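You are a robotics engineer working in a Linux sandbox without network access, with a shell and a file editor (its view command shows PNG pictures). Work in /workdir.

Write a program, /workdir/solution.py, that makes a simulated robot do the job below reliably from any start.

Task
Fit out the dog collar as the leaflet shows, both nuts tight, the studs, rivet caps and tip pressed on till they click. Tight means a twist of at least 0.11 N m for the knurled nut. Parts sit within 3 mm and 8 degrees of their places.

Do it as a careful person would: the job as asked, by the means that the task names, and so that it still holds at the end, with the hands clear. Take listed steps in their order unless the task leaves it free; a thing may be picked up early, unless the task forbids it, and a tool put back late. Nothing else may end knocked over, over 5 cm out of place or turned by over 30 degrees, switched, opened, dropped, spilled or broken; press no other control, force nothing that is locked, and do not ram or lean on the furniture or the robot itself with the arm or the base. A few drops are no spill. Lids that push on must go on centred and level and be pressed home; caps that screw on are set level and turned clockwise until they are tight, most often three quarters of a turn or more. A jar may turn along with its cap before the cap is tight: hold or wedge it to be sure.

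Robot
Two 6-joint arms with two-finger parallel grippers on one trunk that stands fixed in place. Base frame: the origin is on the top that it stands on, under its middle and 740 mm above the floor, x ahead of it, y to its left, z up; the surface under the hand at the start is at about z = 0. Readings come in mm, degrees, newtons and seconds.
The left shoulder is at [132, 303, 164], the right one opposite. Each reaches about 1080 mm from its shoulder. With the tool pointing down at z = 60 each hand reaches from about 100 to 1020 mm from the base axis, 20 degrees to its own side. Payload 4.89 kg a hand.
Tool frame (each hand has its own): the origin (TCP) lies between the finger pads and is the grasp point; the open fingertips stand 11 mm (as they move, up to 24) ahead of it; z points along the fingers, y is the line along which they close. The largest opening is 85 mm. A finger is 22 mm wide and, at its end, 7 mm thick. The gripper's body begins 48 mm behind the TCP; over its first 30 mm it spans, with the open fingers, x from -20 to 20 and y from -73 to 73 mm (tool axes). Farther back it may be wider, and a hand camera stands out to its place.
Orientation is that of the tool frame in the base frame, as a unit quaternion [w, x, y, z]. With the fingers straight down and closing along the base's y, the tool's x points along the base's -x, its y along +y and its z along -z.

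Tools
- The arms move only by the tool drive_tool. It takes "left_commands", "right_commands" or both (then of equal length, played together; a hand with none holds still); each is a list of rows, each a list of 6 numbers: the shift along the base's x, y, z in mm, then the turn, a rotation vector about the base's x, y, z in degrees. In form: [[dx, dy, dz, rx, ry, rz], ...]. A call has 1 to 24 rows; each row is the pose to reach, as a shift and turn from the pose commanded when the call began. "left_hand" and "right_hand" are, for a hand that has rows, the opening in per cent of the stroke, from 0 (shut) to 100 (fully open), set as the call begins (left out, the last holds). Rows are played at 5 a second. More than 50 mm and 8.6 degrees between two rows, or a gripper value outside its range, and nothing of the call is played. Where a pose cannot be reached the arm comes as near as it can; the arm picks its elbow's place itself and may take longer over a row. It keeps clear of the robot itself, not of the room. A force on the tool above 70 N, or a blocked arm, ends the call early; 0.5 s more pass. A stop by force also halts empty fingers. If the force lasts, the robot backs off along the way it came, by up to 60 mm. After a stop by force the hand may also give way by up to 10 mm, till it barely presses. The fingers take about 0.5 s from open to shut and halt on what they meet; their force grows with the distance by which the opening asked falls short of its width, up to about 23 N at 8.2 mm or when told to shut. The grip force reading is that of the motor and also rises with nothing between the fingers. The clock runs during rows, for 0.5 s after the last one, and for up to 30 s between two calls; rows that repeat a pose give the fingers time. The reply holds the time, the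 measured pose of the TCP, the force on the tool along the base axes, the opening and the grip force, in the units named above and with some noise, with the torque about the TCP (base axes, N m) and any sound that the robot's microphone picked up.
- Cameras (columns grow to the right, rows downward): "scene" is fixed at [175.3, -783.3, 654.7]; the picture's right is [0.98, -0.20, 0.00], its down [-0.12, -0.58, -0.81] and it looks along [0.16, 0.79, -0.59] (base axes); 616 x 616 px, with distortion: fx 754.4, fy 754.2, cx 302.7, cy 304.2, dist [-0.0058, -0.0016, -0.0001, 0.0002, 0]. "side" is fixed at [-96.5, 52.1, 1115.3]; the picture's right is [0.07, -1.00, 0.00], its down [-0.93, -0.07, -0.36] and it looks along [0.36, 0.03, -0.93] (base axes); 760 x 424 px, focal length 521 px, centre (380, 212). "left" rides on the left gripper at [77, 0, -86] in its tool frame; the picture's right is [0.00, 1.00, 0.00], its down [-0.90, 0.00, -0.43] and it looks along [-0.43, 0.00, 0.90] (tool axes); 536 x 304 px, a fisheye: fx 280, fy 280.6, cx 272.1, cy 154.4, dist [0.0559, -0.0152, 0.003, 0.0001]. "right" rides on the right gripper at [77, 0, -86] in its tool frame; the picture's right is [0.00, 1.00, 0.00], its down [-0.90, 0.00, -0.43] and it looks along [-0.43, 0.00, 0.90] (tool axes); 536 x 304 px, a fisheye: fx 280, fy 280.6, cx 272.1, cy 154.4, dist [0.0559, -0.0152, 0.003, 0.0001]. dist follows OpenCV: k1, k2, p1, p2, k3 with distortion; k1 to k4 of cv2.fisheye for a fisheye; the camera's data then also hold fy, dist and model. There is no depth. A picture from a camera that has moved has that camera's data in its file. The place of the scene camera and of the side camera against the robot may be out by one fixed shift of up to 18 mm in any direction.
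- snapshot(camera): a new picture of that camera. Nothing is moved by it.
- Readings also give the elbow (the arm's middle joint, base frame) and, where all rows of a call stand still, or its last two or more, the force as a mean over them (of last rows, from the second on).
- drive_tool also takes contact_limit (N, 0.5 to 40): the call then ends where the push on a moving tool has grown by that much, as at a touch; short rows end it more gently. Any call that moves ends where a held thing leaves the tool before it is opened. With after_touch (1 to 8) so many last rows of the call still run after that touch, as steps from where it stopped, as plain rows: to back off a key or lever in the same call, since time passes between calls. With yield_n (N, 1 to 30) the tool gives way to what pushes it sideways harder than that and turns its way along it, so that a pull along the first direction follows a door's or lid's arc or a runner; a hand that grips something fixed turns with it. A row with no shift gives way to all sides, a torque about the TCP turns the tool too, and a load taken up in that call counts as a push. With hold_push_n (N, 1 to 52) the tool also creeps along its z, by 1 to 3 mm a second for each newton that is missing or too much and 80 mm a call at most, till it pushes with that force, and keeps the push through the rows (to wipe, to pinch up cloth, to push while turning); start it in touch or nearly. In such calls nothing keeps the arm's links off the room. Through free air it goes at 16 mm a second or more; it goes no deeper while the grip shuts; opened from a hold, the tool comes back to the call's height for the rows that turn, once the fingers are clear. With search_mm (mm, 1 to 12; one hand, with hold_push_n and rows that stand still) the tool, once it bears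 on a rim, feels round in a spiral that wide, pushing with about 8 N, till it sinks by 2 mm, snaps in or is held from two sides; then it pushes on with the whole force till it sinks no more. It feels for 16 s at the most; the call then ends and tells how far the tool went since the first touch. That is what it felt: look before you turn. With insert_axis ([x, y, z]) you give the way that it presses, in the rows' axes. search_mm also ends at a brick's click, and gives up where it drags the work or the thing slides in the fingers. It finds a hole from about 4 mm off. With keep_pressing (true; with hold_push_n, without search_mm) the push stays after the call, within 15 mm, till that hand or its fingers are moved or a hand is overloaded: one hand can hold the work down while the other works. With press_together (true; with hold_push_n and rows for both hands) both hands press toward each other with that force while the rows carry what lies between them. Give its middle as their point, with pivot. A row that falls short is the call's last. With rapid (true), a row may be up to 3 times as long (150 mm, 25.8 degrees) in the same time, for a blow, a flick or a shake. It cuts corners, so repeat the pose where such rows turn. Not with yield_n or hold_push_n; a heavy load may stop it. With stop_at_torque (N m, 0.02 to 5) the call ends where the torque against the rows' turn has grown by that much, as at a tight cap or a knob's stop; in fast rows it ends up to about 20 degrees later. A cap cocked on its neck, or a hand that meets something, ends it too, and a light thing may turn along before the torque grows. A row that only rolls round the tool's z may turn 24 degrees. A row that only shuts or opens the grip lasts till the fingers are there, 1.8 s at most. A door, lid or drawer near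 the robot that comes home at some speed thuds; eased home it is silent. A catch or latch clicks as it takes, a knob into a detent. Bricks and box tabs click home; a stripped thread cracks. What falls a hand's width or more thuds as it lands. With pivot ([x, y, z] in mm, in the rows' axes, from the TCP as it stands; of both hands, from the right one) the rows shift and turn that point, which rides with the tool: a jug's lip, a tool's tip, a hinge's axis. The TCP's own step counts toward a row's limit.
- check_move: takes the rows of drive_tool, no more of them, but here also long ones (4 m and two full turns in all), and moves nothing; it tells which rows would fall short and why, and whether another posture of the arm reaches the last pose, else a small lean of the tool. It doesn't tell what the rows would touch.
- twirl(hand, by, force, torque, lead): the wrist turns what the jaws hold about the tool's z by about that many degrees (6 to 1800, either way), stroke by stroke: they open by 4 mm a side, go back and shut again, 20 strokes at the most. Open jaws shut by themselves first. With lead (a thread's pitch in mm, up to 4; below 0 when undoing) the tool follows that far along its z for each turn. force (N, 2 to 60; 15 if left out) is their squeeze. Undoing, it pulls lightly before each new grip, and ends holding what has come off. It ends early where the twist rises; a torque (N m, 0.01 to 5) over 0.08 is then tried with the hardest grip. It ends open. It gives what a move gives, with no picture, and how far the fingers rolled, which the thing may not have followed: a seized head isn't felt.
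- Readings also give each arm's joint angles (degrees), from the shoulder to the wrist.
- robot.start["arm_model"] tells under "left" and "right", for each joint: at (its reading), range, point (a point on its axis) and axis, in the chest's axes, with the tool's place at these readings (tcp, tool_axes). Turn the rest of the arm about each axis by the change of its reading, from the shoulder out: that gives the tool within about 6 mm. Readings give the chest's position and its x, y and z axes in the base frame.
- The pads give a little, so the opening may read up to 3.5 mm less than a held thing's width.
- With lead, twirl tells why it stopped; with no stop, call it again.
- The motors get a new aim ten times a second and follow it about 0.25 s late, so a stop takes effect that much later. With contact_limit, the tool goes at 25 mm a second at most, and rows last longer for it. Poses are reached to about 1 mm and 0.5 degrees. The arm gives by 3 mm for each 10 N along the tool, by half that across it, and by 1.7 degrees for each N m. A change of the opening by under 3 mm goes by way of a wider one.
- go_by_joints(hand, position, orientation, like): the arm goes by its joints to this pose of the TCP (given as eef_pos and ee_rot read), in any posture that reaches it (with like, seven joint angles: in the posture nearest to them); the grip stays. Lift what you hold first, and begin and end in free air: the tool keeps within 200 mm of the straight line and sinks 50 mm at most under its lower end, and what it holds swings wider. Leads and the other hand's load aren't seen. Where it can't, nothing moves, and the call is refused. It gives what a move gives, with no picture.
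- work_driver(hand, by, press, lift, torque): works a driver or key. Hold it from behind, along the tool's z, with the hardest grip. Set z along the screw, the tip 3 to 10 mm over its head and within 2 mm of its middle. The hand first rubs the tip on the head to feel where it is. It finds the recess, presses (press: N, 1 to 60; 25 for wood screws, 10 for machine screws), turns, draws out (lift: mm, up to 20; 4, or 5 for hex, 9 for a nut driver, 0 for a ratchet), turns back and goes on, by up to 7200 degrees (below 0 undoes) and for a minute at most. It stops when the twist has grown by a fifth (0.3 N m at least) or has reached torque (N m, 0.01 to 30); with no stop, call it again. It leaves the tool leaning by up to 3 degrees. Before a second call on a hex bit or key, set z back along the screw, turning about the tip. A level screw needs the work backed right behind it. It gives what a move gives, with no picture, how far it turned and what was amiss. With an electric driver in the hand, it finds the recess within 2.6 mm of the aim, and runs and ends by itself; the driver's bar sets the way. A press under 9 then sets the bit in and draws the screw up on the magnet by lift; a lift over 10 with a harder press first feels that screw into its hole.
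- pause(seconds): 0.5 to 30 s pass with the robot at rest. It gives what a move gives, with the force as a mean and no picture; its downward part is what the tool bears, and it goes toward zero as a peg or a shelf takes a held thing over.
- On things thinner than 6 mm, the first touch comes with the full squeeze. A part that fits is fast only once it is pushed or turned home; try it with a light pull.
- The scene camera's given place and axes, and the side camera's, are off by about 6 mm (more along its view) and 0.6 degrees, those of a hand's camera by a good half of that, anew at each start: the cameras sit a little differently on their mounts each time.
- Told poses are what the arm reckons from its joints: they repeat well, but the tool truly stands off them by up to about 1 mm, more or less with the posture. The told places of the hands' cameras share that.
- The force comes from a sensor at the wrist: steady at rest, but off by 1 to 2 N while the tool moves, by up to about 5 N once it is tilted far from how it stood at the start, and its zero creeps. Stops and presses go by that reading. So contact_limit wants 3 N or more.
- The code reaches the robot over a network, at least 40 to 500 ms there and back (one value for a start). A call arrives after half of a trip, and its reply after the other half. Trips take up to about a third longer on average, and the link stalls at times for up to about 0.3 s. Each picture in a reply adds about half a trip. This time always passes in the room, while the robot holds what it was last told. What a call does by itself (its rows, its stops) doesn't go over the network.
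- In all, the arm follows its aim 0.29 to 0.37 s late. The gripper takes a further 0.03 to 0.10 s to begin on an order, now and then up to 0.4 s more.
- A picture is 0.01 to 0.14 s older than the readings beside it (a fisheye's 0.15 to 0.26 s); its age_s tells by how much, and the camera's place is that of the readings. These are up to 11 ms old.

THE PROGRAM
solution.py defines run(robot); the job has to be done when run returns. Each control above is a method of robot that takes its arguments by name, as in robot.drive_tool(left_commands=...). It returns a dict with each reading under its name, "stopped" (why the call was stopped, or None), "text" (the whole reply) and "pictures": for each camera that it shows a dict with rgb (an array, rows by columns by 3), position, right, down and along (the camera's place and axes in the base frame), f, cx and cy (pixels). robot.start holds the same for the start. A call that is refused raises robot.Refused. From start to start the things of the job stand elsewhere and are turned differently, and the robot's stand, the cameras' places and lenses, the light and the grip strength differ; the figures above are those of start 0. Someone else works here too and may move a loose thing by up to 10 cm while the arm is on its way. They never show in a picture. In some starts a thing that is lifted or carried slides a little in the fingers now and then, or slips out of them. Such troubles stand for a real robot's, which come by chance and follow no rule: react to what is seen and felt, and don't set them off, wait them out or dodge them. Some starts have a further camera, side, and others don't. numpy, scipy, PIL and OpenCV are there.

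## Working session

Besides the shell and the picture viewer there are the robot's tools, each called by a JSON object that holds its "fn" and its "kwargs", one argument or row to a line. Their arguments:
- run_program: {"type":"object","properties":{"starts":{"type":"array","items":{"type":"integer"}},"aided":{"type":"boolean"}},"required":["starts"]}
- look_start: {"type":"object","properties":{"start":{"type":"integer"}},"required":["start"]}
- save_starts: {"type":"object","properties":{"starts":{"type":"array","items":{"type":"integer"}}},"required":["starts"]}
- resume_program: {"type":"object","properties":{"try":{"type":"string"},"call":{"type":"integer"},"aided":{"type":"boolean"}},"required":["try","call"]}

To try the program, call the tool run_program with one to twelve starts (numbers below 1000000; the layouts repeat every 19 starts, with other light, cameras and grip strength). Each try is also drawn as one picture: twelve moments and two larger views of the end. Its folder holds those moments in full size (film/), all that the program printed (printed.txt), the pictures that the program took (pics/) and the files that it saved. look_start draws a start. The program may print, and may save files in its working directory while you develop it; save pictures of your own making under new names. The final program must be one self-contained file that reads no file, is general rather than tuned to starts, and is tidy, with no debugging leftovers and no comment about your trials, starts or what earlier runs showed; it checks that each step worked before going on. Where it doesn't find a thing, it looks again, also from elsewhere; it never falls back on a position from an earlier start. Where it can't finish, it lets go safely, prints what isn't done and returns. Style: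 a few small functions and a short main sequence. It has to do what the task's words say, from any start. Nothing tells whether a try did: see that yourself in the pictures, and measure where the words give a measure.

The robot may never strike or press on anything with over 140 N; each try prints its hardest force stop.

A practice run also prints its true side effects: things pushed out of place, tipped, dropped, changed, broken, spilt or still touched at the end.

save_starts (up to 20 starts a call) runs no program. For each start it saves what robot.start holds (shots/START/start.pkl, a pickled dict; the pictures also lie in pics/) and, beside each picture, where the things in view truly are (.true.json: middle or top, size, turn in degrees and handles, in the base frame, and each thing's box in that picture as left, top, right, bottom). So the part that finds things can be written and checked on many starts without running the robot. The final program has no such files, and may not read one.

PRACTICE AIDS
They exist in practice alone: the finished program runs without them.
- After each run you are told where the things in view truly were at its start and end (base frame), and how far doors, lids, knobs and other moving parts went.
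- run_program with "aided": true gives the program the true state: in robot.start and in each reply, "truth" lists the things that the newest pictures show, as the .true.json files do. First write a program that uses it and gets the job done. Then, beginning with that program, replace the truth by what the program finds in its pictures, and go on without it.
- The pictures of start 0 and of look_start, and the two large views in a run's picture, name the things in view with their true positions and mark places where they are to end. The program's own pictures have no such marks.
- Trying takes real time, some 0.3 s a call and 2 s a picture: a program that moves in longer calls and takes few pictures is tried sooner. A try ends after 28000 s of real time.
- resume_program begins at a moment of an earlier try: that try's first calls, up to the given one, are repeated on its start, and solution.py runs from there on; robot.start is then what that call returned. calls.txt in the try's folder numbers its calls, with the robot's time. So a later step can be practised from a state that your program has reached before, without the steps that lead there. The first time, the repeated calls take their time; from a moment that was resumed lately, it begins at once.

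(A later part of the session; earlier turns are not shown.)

```bash
cd /workdir && cat vision.py
```

```text
from contextlib import suppress
from dataclasses import dataclass, replace
from itertools import islice, product

import cv2
import numpy as np
from scipy import fft
from scipy.spatial.transform import Rotation


def frame(yaw, pitch=0.0):
    return Rotation.from_euler("ZY", [yaw, pitch], degrees=True).as_matrix()


def nearest(angle, other, period=360):
    """The angle, changed by whole periods to lie nearest to the other one."""
    return other + (angle - other + period / 2) % period - period / 2


def circle(radius, x=0.0, y=0.0):
    angles = np.linspace(0, 2 * np.pi, 24, endpoint=False)
    return np.c_[x + radius * np.cos(angles), y + radius * np.sin(angles)]


def oblong(x0, x1, half, corner=0.0):
    return np.vstack([circle(corner, x, y) for x in (x0 + corner, x1 - corner) for y in (corner - half, half - corner)])


def mirrored(*points):
    return np.vstack([points, np.multiply(points, (1, -1))])


def prism(outline, *heights):
    return np.vstack([np.c_[outline, np.full(len(outline), z)] for z in heights])


def turned(*profile):
    return np.vstack([prism(circle(radius), z) for radius, z in profile])


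STRAP = [prism(oblong(-284.5, 289.5, 40), 0, 12),
         prism(mirrored((-213, 17), (250, 17), (267.5, 3)), 12, 17),
         prism(oblong(-264, -212.5, 22, 8), 12, 17),
         prism(oblong(-218.7, -147.3, 15), 17, 21.5),
         prism(oblong(-140.7, -134.3, 13), 17, 21.5),
         *[prism(circle(2.7, u, v), 12, 16.5) for u in (-211.5, -80, 30, 140, 210) for v in (-20.5, 20.5)],
         *[prism(circle(1.9, u), 17) for u in (185, 203, 221)],
         *[prism(circle(1.6, u), 17, 22) for u in (-95, -63, -31, 91, 123, 155, 250)],
         *[prism(circle(1.6, u), 17, 25) for u in (-2, 62)],
         *[prism(circle(2, u), 21.5, 32) for u in (-205, -161)]]


def finger_length(width):
    """How far the fingertips stand ahead of the TCP at this opening."""
    return np.sqrt(57 ** 2 - (width / 2 - 6) ** 2) - 32.8


def place(points, pose):
    return points @ frame(*pose[3:5]).T + pose[:3]


def hull(points):
    return cv2.convexHull(points.astype(np.float32), returnPoints=False)[:, 0]


def outline(solids, eye):
    """Points and tangents along the edges of convex solids as seen from the eye; later solids hide earlier ones."""
    def flat(points):
        return (points - eye)[:, :2] / (eye[2] - points[:, 2:])

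    points, tangents = np.zeros((0, 3)), np.zeros((0, 3))
    for solid in solids:
        corners = solid[hull(flat(solid))]
        sides = np.roll(corners, -1, 0) - corners
        lengths = np.linalg.norm(sides, axis=1)
        rim = flat(corners)
        along, offsets = np.roll(rim, -1, 0) - rim, flat(points)[:, None] - rim
        shown = (along[:, 0] * offsets[..., 1] < along[:, 1] * offsets[..., 0]).any(1)
        ends = np.cumsum(lengths)
        marks = np.arange(0.3, ends[-1], np.sqrt(ends[-1]) / 6)
        side = np.searchsorted(ends, marks)
        unit = sides[side] / lengths[side, None]
        points = np.vstack([points[shown], corners[side] + unit * (marks - ends[side] + lengths[side])[:, None]])
        tangents = np.vstack([tangents[shown], unit])
    return points, tangents


def camera_axes(picture):
    return Rotation.from_matrix(np.c_[picture["right"], picture["down"], picture["along"]]).as_matrix()


class Camera:
    """A hand camera's told place and axes in the tool frame; mount (a shift and a turn) corrects them."""

    def __init__(self, picture, tcp, tool_axes):
        self.place = (picture["position"] - tcp) @ tool_axes
        self.axes = tool_axes.T @ camera_axes(picture)
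        self.mount = np.zeros(6)


class View:
    """A hand camera's picture with its fisheye geometry and the parts of it that the fingers leave free."""

    def __init__(self, picture, camera, width):
        self.rgb, self.mount = picture["rgb"], camera.mount
        self.told_eye, self.told_axes = np.array(picture["position"], float), camera_axes(picture)
        self.focal = np.array([picture["f"], picture["fy"]])
        self.middle = np.array([picture["cx"], picture["cy"]])
        self.lens = np.r_[np.array(picture["dist"])[3::-1], 1]
        self.materials = materials(self.rgb)
        self.free = np.ones(self.rgb.shape[:2], np.uint8)
        self.tool_axes = self.told_axes @ camera.axes.T
        self.tcp = self.told_eye - self.tool_axes @ camera.place
        for side in (1, -1):
            finger = [(x, side * (width / 2 + y), finger_length(width) - back)
                      for x in (-12, 12) for y, back in ((0, 0), (8, 0), (18, 30), (0, 36), (45, 42), (55, 70), (0, 70))]
            self.hide(np.array(finger) @ self.tool_axes.T + self.tcp)

    def hide(self, solid):
        pixels = self.project(solid)
        cv2.fillConvexPoly(self.free, np.int32(pixels[hull(pixels)]), 0)

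    @property
    def eye(self):
        return self.told_eye + self.told_axes @ self.mount[:3]

    @property
    def focus(self):
        """Where the camera's axis meets the table."""
        return self.eye - self.told_axes[:, 2] * self.eye[2] / self.told_axes[2, 2]

    def project(self, points, mount=None):
        mount = self.mount if mount is None else mount
        local = ((points - self.told_eye) @ self.told_axes - mount[:3]) @ Rotation.from_rotvec(mount[3:], degrees=True).as_matrix()
        off_axis = np.hypot(local[..., 0], local[..., 1]) + 1e-9
        angle = np.arctan2(off_axis, local[..., 2])
        scale = angle * np.polyval(self.lens, np.minimum(angle, 1.5) ** 2) / off_axis
        return local[..., :2] * scale[..., None] * self.focal + self.middle

    def sample(self, image, pixels):
        return cv2.remap(image, pixels.astype(np.float32), None, cv2.INTER_CUBIC)

    def edges(self, solids, pose, reach):
        """For the solids' visible outline: its points, the nearest edge in the picture, normals and weights."""
        points, tangents = outline(solids, (self.eye - pose[:3]) @ frame(*pose[3:5]))
        pixels = self.project(place(points, pose))
        along = self.project(place(points + 0.1 * tangents, pose)) - pixels
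        along /= np.linalg.norm(along, axis=1, keepdims=True)
        normals = along[:, ::-1] * (1, -1)
        shown = self.sample(self.free, pixels[:, None] + normals[:, None] * [[-3], [3]]).min(1) > 0
        across = np.arange(-reach - 1.5, reach + 1.6, 0.5)
        lines = pixels[:, None] + normals[:, None] * across[:, None]
        profiles = sum(self.sample(self.rgb.astype(np.float32), lines + k * along[:, None]) for k in (-1, 0, 1)) / 3
        brightness = profiles.mean((1, 2))
        steps = np.log((profiles[:, 4:] + 70) / (profiles[:, :-4] + 70)) * (brightness + 70)[:, None, None]
        slope = np.linalg.norm(steps - 0.5 * steps.mean(2, keepdims=True), axis=2)
        peaks = (slope[:, 1:-1] >= slope[:, :-2]) & (slope[:, 1:-1] > slope[:, 2:])
        best = np.argmax(np.sqrt(slope[:, 1:-1]) * peaks * np.exp(-0.5 * (across[3:-3] / reach) ** 2), axis=1)
        before, top, after = (slope[np.arange(len(best)), best + k] for k in range(3))
        offsets = across[best + 3] + 0.25 * np.clip((after - before) / (2 * top - before - after + 1e-6), -1, 1)
        weights = peaks.any(1) * top ** 2 / (top ** 2 + 30 + 0.5 * brightness)
        return points[shown], (pixels + normals * offsets[:, None])[shown], normals[shown], weights[shown]


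def align(views, solids, pose, spread, reaches=(3, 2, 1.5), mount_spread=(0,) * 6):
    """Fit a pose (x, y, z, yaw, pitch), and the camera mount if it may vary, to the edges in the views.

    Returns the pose and the share of the outline that lies on clear edges."""
    spread = np.r_[spread, mount_spread]
    free = np.flatnonzero(spread)
    first = np.r_[pose, views[0].mount]
    values = first.copy()
    for reach in reaches:
        found = [view.edges(solids, values[:5], reach) for view in views]

        def misses(trial):
            return np.concatenate([((view.project(place(points, trial), trial[5:]) - pixels) * normals).sum(1)
                                   for view, (points, pixels, normals, _) in zip(views, found)])

        miss, clear = misses(values), np.concatenate([edges[3] for edges in found])
        slopes = np.array([(misses(values + 0.01 * np.eye(11)[k]) - miss) / 0.01 for k in free]).T
        step = np.zeros(len(free))
        for softness in reach * np.array([2, 1, 0.5, 0.3, 0.3, 0.3]):
            weighted = slopes.T * clear / (1 + ((miss + slopes @ step) / softness) ** 2) ** 2
            step = np.linalg.solve(weighted @ slopes + np.diag(spread[free] ** -2.0),
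                                   (first - values)[free] / spread[free] ** 2 - weighted @ miss)
        values[free] += step
        views[0].mount[:] = values[5:]
    return values[:5], np.sum(clear * (np.abs(miss + slopes @ step) < 0.9)) / max(len(clear), 20)


@dataclass(eq=False)
class Kind:
    """A kind of part. Its origin is the middle of its underside (of the tip: under its dome), x runs along it."""
    name: str
    face: list            # outlines seen from above, holes included
    level: float          # their height over the origin
    solids: list          # convex solids whose edges show close up
    colour: str
    width: float = 0.0    # between the fingers
    period: float = 0.0   # turn after which it looks the same; 0 if round
    floor: float = 0.0    # height of what it usually lies on
    stand: float = 0.0    # height of its origin over that
    lean: float = 0.0     # its pitch as it lies loose
    snaps: bool = False
    least: float = 0.28   # lowest score that a sighting of it may have
    grip: tuple = (0.0, 0.0, 2.0)  # where the fingertips go

    @property
    def radius(self):
        return np.linalg.norm(self.face[0], axis=1).max()


def flat_kind(name, face, level, colour, **more):
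    return Kind(name, face, level, [prism(outline, level) for outline in face], colour, **more)


def stone(colour):
    dome = turned(*[(6.1 * np.cos(a), 7.8 + 5.0 * np.sin(a)) for a in np.linspace(0, 1.5, 6)])
    return Kind(colour + " stud", [circle(6.1)], 9.5, [turned((7.3, 0), (7.3, 7.4)), dome], colour, 14.6, snaps=True)


def d_shape(radius, back):
    arc = [(-4.5 + radius * np.sin(a), radius * np.cos(a)) for a in np.radians(np.arange(0, 91, 18))]
    return mirrored((back, radius), *arc)


TIP_FACE = mirrored((-14, 19), (1.7, 19), (20.2, 4), (21.6, 0.5))
JIG = Kind("strap", [mirrored((-264, 17), (250, 17), (267.5, 3)), oblong(-218.7, -147.3, 15)], 3, STRAP, "leather", period=360)
BUCKLE = flat_kind("buckle", [oblong(-19.3, 19.3, 21.8, 4), *[oblong(-15, 15, 8.2) + (0, y) for y in (-9.3, 9.3)]], 2.5, "wire",
                   width=44, period=180, floor=13, grip=(0, 0, -1.8))
RING = flat_kind("lead ring", [d_shape(21.8, -17.3), d_shape(17.6, -13.1)], 2.5, "wire",
                 width=44, period=360, floor=13, grip=(-6, 0, -3))
TAB = flat_kind("cover tab", [oblong(-48, 48, 15.5, 6), circle(3, -22), circle(3, 22)], 5, "leather",
                width=31, period=180, floor=13, grip=(0, 0, -1))
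PLATE = flat_kind("name plate", [oblong(-42, 42, 12, 7), circle(2.8, -32), circle(2.8, 32)], 3, "bright",
                  width=24, period=180, floor=13, grip=(0, 0, -0.8))
NUT = Kind("knurled nut", [circle(9)], 8, [turned((9, 0), (9, 8), (5.7, 9.3)), turned((9, 8))], "brass", 18)
CAP = Kind("rivet cap", [circle(6)], 7, [turned((5.9, 0), (5.9, 7.2), (4.2, 9.1)), turned((5.9, 7.2))], "brass", 12, snaps=True)
CONE = Kind("cone stud", [circle(7)], 8, [turned((7, 0), (7, 7.3)), turned((7, 7.3), (1, 18))], "steel", 14, snaps=True, least=0.2)
RED, TEAL = STONES = stone("red"), stone("teal")
TIP = Kind("strap tip", [TIP_FACE], 2.7, [prism(TIP_FACE, 0, 2.7), prism(TIP_FACE, 2.7), turned((5.2, 2.7), (5.2, 5.6))],
           "brass", width=38, period=360, stand=4, lean=11, snaps=True, grip=(-5, 0, -1.5))


PARTS = [BUCKLE, RING, TAB, PLATE, NUT, CAP, CONE, RED, TEAL, TIP]


def ramp(value, zero, one):
    return np.clip((value - zero) / (one - zero), 0, 1)


def standing_out(image, size):
    """By how much things narrower than this many pixels rise over their surroundings."""
    return cv2.morphologyEx(cv2.GaussianBlur(image, (0, 0), 0.7), cv2.MORPH_TOPHAT, np.ones((size, size)))


def materials(rgb):
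    """How much each pixel looks like the table and like each material, from 0 to 1."""
    light = np.log(cv2.GaussianBlur(rgb.astype(np.float32), (0, 0), 0.6) + 4)
    warm, cool = light[..., 0] - light[..., 1], light[..., 2] - light[..., 1]
    green = (warm < -0.08) & (cool < -0.08)
    if green.sum() > 1000:
        warm, cool = warm - np.median(warm[green]) - 0.22, cool - np.median(cool[green]) - 0.25
    teal = ramp(warm, -0.35, -0.7) * ramp(cool, -0.3, -0.15)
    return {"table": ramp(warm, -0.02, -0.1) * (1 - teal), "teal": teal, "red": ramp(warm, 0.4, 0.9),
            "brass": ramp(warm - cool, 0.3, 0.6) * ramp(warm, -0.1, 0) * ramp(warm, 0.6, 0.4),
            "wire": ramp(standing_out(light[..., 1] - 2 * cool, 11), 0.1, 0.35),
            "bright": ramp(standing_out(light.min(2), 61), 0.3, 0.7) * ramp(np.hypot(warm, cool), 0.4, 0.25),
            "leather": ramp(warm, 0.2, 0.38),
            "steel": ramp(np.hypot(warm, cool), 0.3, 0.12)}


def edge_field(rgb):
    """Direction of the edges as a doubled angle, with a length near 1 where an edge is clear."""
    light = np.log(cv2.GaussianBlur(rgb.astype(np.float32), (0, 0), 0.8) + 25)
    light -= 0.5 * light.mean(2, keepdims=True)
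    dx, dy = cv2.Sobel(light, -1, 1, 0) / 8, cv2.Sobel(light, -1, 0, 1) / 8
    return np.array([dx * dx - dy * dy, 2 * dx * dy]).sum(3) / ((dx * dx + dy * dy).sum(2) + 0.02 ** 2)


def stencil(kind, yaw, scale):
    """The kind's face, the band round it and its edge field, as drawn in a plan."""
    half = int((kind.radius + 8) / scale)
    fine = np.zeros((8 * half + 4,) * 2, np.uint8)
    shapes = [outline[hull(outline)] @ frame(yaw)[:2, :2].T for outline in kind.face]
    cv2.fillPoly(fine, [np.int32(16 * (4 * shape / scale + 4 * half + 1.5)) for shape in shapes], 255, shift=4)
    away = cv2.distanceTransform(255 - fine, cv2.DIST_L2, 3) * scale / 4
    face, band = (cv2.resize(np.float32(part), None, fx=0.25, fy=0.25, interpolation=cv2.INTER_AREA)
                  for part in (fine > 0, (away > 3) & (away < 7)))
    dx, dy = cv2.Sobel(face, -1, 1, 0), cv2.Sobel(face, -1, 0, 1)
    strength = (dx * dx + dy * dy).sum()
    return np.array([face / face.sum(), band / band.sum(), (dx * dx - dy * dy) / strength, 2 * dx * dy / strength])


def evidence(view, kind, places, rest):
    """Plans of what speaks for the kind, in the order of its stencil."""
    pixels = view.project(np.dstack([places, np.full(places.shape[:2], rest + kind.level)]))
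    shown = cv2.erode(view.sample(view.free, pixels), np.ones((5, 5)))
    inner, table = (view.sample(view.materials[name], pixels) for name in (kind.colour, "table"))
    outer = table if rest == kind.stand else (1 - inner) * (1 - 0.5 * table)
    return np.float32([inner, outer, *edge_field(view.sample(view.rgb, pixels))]) * shown


def sightings(views, middles, reach, kind, rest, count=4, yaws=None):
    """Each view's likeliest (score, pose) pairs for a part of this kind that rests at this height near a middle."""
    scale = max((views[0].eye[2] - rest - kind.level) / 280, kind.radius / 70)
    size = fft.next_fast_len(int(2 * (reach + kind.radius + 8) / scale), True)
    offsets = (np.indices((size, size)).T - size / 2) * scale
    spectra = [fft.rfft2(evidence(view, kind, middle[:2] + offsets, rest)) for view, middle in zip(views, middles)]
    best, best_yaw = np.zeros((2, len(views), size, size), np.float32)
    for yaw in yaws or np.arange(0, kind.period or 1, np.degrees(2.5 * scale / kind.radius)):
        pattern = stencil(kind, yaw, scale)
        wanted = fft.rfft2(pattern, (size, size)).conj()
        for spectrum, scores, turns in zip(spectra, best, best_yaw):
            products = spectrum * wanted
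            products[2] += products[3]
            inner, outer, match = fft.irfft2(products[:3], (size, size))
            score = (np.maximum(match, 0) + 0.2) * (inner + 0.2) * outer / 1.44
            turns[score > scores] = yaw
            np.maximum(scores, score, out=scores)
    half, found = len(pattern[0]) // 2, []
    for scores, turns, middle in zip(best[:, :-2 * half, :-2 * half], best_yaw, middles):
        places = middle[:2] + offsets[half:-half, half:-half]
        for _ in range(count):
            peak = np.unravel_index(scores.argmax(), scores.shape)
            found.append((scores[peak], np.r_[places[peak], rest, turns[peak], kind.lean]))
            scores[np.linalg.norm(places - places[peak], axis=2) < 14] = 0
    return sorted(found, key=lambda sighting: -sighting[0])


def tipped(kind, tilt, underside):
    """A round kind's solids as it lies tipped over toward x; seen from its underside it shows its socket."""
    solids = kind.solids[::-1] + [turned((kind.width / 2, 0)), turned((2.4, 0))] if underside else kind.solids
    solids = [(solid - (0, 0, 3.7)) @ frame(0, tilt).T for solid in solids]
    return [solid - (0, 0, np.vstack(solids)[:, 2].min()) for solid in solids]


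def likeness(view, kind, solids, underside):
    """How well the picture's colours suit a round part's solids, and how dark its socket is if that shows."""
    painted = np.zeros(view.free.shape, np.float32)
    for number, solid in enumerate(solids):
        pixels, is_top = view.project(solid), number == (0 if underside else 1)
        cv2.fillConvexPoly(painted, np.int32(16 * pixels[hull(pixels)]), float(is_top or kind not in STONES), shift=4)
    column, row = np.int32(view.project(np.vstack(solids).mean(0)))
    window = np.s_[max(row - 35, 0):row + 35, max(column - 35, 0):column + 35]
    both = np.array([painted[window], view.materials[kind.colour][window]])
    overlap = (both.min(0).sum() + 10) / (both.max(0).sum() + 20)
    middle = solids[-1].mean(0)
    socket, rim = (np.median(view.sample(view.rgb, view.project(middle + size * (solids[-1] - middle))[None]).sum(2)) + 20
                   for size in (0.5, 1.7))
    return 0.4 * overlap + 0.3 * underside * np.clip(np.log(rim / socket), -0.3, 0.6)


def postures(view, kind, guess, tilts):
    """Yield (score, share of clear outline, pose) for ways that a round part may lie; the pitch is its tilt."""
    for tilt, shift in product(tilts, (0, 3, -3, -6)):
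        for yaw in range(0, 360, 30 if tilt % 180 else 360):
            underside = (view.eye - guess[:3]) @ frame(yaw, tilt)[:, 2] < 0
            solids = tipped(kind, tilt, underside)
            start = np.r_[guess[:2] + shift * view.tool_axes[:2, 0], guess[2], yaw, 0]
            pose, share = align([view], solids, start, [2.5, 2.5, 0, 15 * bool(tilt % 180), 0], (4, 3, 2, 1.5))
            score = share + likeness(view, kind, [place(solid, pose) for solid in solids], underside)
            yield score - 0.04 * bool(tilt), share, np.r_[pose[:4], tilt]
```

```bash
cd /workdir && cat motion.py && cat debug.py drops.py build.sh
```

```text
HIGH = 340.0
MARGIN = 9.0


class Mishap(Exception):
    """A step did not go as planned."""


def attitude(yaw, pitch=0.0):
    """Tool axes with the fingers down, pitched about their closing line, then turned about z."""
    return frame(yaw, 180 + pitch)


def raised(pose, z):
    return np.r_[pose[:2], max(pose[2], z), pose[3:]]


class Hand:
    """One arm. A pose is (x, y, z, yaw, pitch), with the yaw counted through whole turns."""

    def __init__(self, robot, side):
        self.robot, self.side = robot, side
        self.sign = 1 if side == "left" else -1
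        self.base = np.array(robot.start["arm_model"][side]["point"][0][:2])
        self.hold, self.clicked = None, False
        self.read(robot.start)
        self.camera = Camera(robot.start["pictures"][side], self.pose[:3], self.axes)
        self.aim, self.aim_axes = self.pose, self.axes

    def read(self, reply):
        self.axes = Rotation.from_quat(np.roll(reply[self.side + "_ee_rot"], -1)).as_matrix()
        joints = reply[self.side + "_joint angles"]
        yaw = nearest(np.degrees(np.arctan2(-self.axes[0, 1], self.axes[1, 1])), self.sign * (joints[6] - joints[0]))
        pitch = np.degrees(np.arctan2(self.axes[2, 0], -self.axes[2, 2]))
        self.pose = np.r_[reply[self.side + "_eef_pos"], yaw, pitch]
        self.width = reply[self.side + "_width"]
        self.clicked = self.clicked or "heard: snap" in reply.get("text", "")
        return reply

    def steps(self, way, mm, degrees):
        poses, last = [], self.aim
        for pose in np.array(way, float):
            change = pose - last
            count = np.ceil(max(np.linalg.norm(change[:3]) / mm, np.hypot(*change[3:]) / degrees) - 1e-6)
            poses += list(np.linspace(last, pose, int(count) + 1)[1:])
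            last = pose
        return poses + [last]

    def rows(self, poses):
        rows = []
        for pose in poses:
            turn = Rotation.from_matrix(attitude(*pose[3:]) @ self.aim_axes.T).as_rotvec(degrees=True)
            if turn[2] * (pose[3] - self.aim[3]) < -90 ** 2:
                turn *= 1 - 360 / np.linalg.norm(turn)
            rows.append(np.round([*(pose[:3] - self.aim[:3]), *turn], 4).tolist())
        return {self.side + "_commands": rows}

    def glide(self, way, width=None, mm=45, degrees=7.2, **options):
        """Drive through these poses in straight lines; returns why it was stopped, if it was."""
        poses = self.steps(way, mm, degrees)
        if width is not None:
            options[self.side + "_hand"] = min(100.0, width / 0.85)
        for first in range(0, len(poses), 24):
            part = poses[first:first + 24]
            reply = self.read(self.robot.drive_tool(**self.rows(part), **options))
            self.aim, self.aim_axes = part[-1], attitude(*part[-1][3:])
            if reply["stopped"] or "out of reach" in reply["text"]:
                break
        miss = np.r_[(self.pose - self.aim)[:3], 0, 0]
        self.aim = self.aim + miss * np.where(np.abs(miss) > 1.2, 1, 0.3)
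        if np.abs(self.axes - self.aim_axes).max() > np.radians(1):
            self.aim, self.aim_axes = np.r_[self.aim[:3], self.pose[3:]], self.axes
        if "left the tool" in reply["text"]:
            self.hold = None
            raise Mishap("the part slipped out of the fingers")
        return reply["stopped"]

    def grip(self, width):
        self.glide([self.aim], width)

    def let_go(self):
        hold, self.hold = self.hold, None
        self.grip(max(self.width, hold.kind.width) + MARGIN)

    def reaches(self, way):
        return "every row is in reach" in self.robot.check_move(**self.rows(self.steps(way, 1000, 60)))["text"]

    def look(self):
        return View(self.robot.snapshot(camera=self.side)["pictures"][self.side], self.camera, self.width)

    def park(self):
        """Turn the arm about its base to the back, drawn in and high."""
        self.glide([raised(self.aim, HIGH)])
        x, y = self.aim[:2] - self.base
        bearings = np.linspace(np.degrees(np.arctan2(y, x)), -128 * self.sign, 7)
        radii, heights = (np.interp(range(7), [0, 3], ends) for ends in ([np.hypot(x, y), 220], [self.aim[2], 540]))
        yaws = np.linspace(self.aim[3], -90 * self.sign, 7)
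        self.glide([[*(self.base + radius * frame(bearing)[:2, 0]), z, yaw, 0]
                    for bearing, radius, z, yaw in zip(bearings, radii, heights, yaws)])


import pickle as _pk, time as _tm, traceback as _tb
def note(*a):
    def f(x):
        if isinstance(x, (np.ndarray, list, tuple)) and len(x) and isinstance(np.ravel(x)[0], (float, np.floating)): return np.round(np.array(x, float), 2).tolist()
        return round(float(x), 2) if isinstance(x, (float, np.floating)) else x
    print(*map(f, a), file=open('log.txt', 'a'))
class _Rec:
    def __init__(s, robot):
        s.robot = robot; s.start = robot.start; s.Refused = robot.Refused; s.n = 0; s.pics = 0; s.truth = None
        s.f = open('rec.pkl', 'wb'); s.keep('start', {}, robot.start)
    def keep(s, name, kw, r):
        r = dict(r); r['pictures'] = {k: {**p, 'rgb': cv2.imencode('.png', p['rgb'])[1]} for k, p in (r.get('pictures') or {}).items()}
        _pk.dump((name, kw, r), s.f); s.f.flush()
    def __getattr__(s, name):
        def call(**kw):
            r = getattr(s.robot, name)(**kw); s.n += 1; s.keep(name, kw, r)
            if r.get('truth'): s.truth = r['truth']
            side = 'left' if any(k.startswith('left') for k in kw) or 'left' in kw.values() else 'right'
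            if name == 'snapshot': s.pics += 1; note(f'  #{s.n} picture {s.pics - 1}'); return r
            extra = ' / '.join(l for l in r['text'].split('\n') if l.strip() and not l.startswith(('clock', 'left_', 'right_', 'chest', 'left joints', 'right joints', 'head pan')))
            if name == 'check_move': s.why = extra; return r
            j = r[side + '_joint angles']; rows = kw.get(side + '_commands', [])
            note(f'  #{s.n} {r["clock"]} {name if name != "drive_tool" else len(rows)} {side[0]}', r[side + '_eef_pos'], round((j[6] - j[0]) * (1 if side == 'left' else -1)), 'F', r[side + '_force'], 'Mz', r[side + '_moment'][2], 'w', r[side + '_width'], r[side + '_grasp_force'], extra[:130])
            return r
        return call
_run = run
def run(robot):
    global REC
    REC = _Rec(robot); t = _tm.time()
    try: _run(REC)
    except Exception: note(_tb.format_exc()); print(_tb.format_exc()[-600:])
    print('real', round(_tm.time() - t), 'from', _tm.strftime('%H:%M:%S', _tm.gmtime(t)))
def true(p):
    T = REC.truth or []
    if not T: return ''
    t = min(T, key=lambda t: np.hypot(*(np.array(t['centre'][:2]) - p[:2])) + 3 * (t['name'] in ('collar strap', 'cover tab', 'name plate')))
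    return f"TRUE {t['name']} {t['centre']} yaw {t['yaw']} tilt {t['tilt']} {t['foot_top_z']}" if np.hypot(*(np.array(t['centre'][:2]) - p[:2])) < 20 else 'TRUE none'
def dropped(bench, kind):
    bench.hand.look(); T = list(REC.truth or []); T += REC.robot.snapshot(camera="scene").get("truth") or []
    T = [t for t in T if t['name'].split()[-1] == kind.name.split()[-1]]
    t = min(T, key=lambda t: apart(t['centre'], bench.hand.pose)) if T else dict(centre=[0, 0, 0], tilt=-1)
    note("DROPPED", kind.name, bench.hand.pose[:3], t['centre'], "tilt", t['tilt'], "uv", bench.along(np.array(t['centre']))[:2].round())
_aim = aim_at_seat
_rng = None
_done = set()
def aim_at_seat(bench, u, z):
    global _rng
    hand = bench.hand; hold, kind = hand.hold, hand.hold.kind
    if _rng is None: _rng = np.random.default_rng(int(abs(bench.strap[0] * 1e5)))
    if u not in _done and (_done.add(u) or _rng.random() < 0.6):
        yaw = nearest(bench.strap[3] - hold.turn, 0) if kind.period else 135 if kind is NUT else 90
        way = hand.steps(bench.route(hold.tool_pose(bench.spot(u, 42), yaw)), 45, 7.2)
        k = _rng.integers(2, len(way))
        if not kind.period and _rng.random() < 0.5: way[k] = way[k] + (0, 0, 6, 0, _rng.uniform(35, 60) - way[k][4])
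        hand.glide(way[:k + 1]); hand.let_go(); hand.glide([hand.aim])
        raise Mishap("slipped on purpose")
    return _aim(bench, u, z)
def tighten(hand):
    return bool(hand.glide([hand.aim - spin(250)], degrees=23)) or True
def run(robot):
    bench = Bench(Hand(robot, "right"))
    Hand(robot, "left").park(); bench.hand.glide([raised(bench.hand.aim, HIGH)]); survey(bench)
    global ATTEMPTS
    ATTEMPTS = 4
    for step in STEPS:
        try: fit(bench, *step)
        except Mishap as m:
            note("GAVE UP", step[0].name, m); print("GAVE UP", step[0].name)
            with suppress(Mishap):
                if bench.hand.hold: put_down(bench)
    withdraw(bench)
#!/bin/sh
# usage: build.sh parts...  -> solution.py
for f in "$@"; do cat $f; echo; echo; done | cat -s | python3 -c "
import sys,re
s=sys.stdin.read()
s=re.sub(r'\n\n(?=(def |class |@dataclass))', '\n\n\n', s)
open('/workdir/solution.py','w').write(s.rstrip()+'\n')"
python3 -m py_compile /workdir/solution.py && wc -l /workdir/solution.py
```

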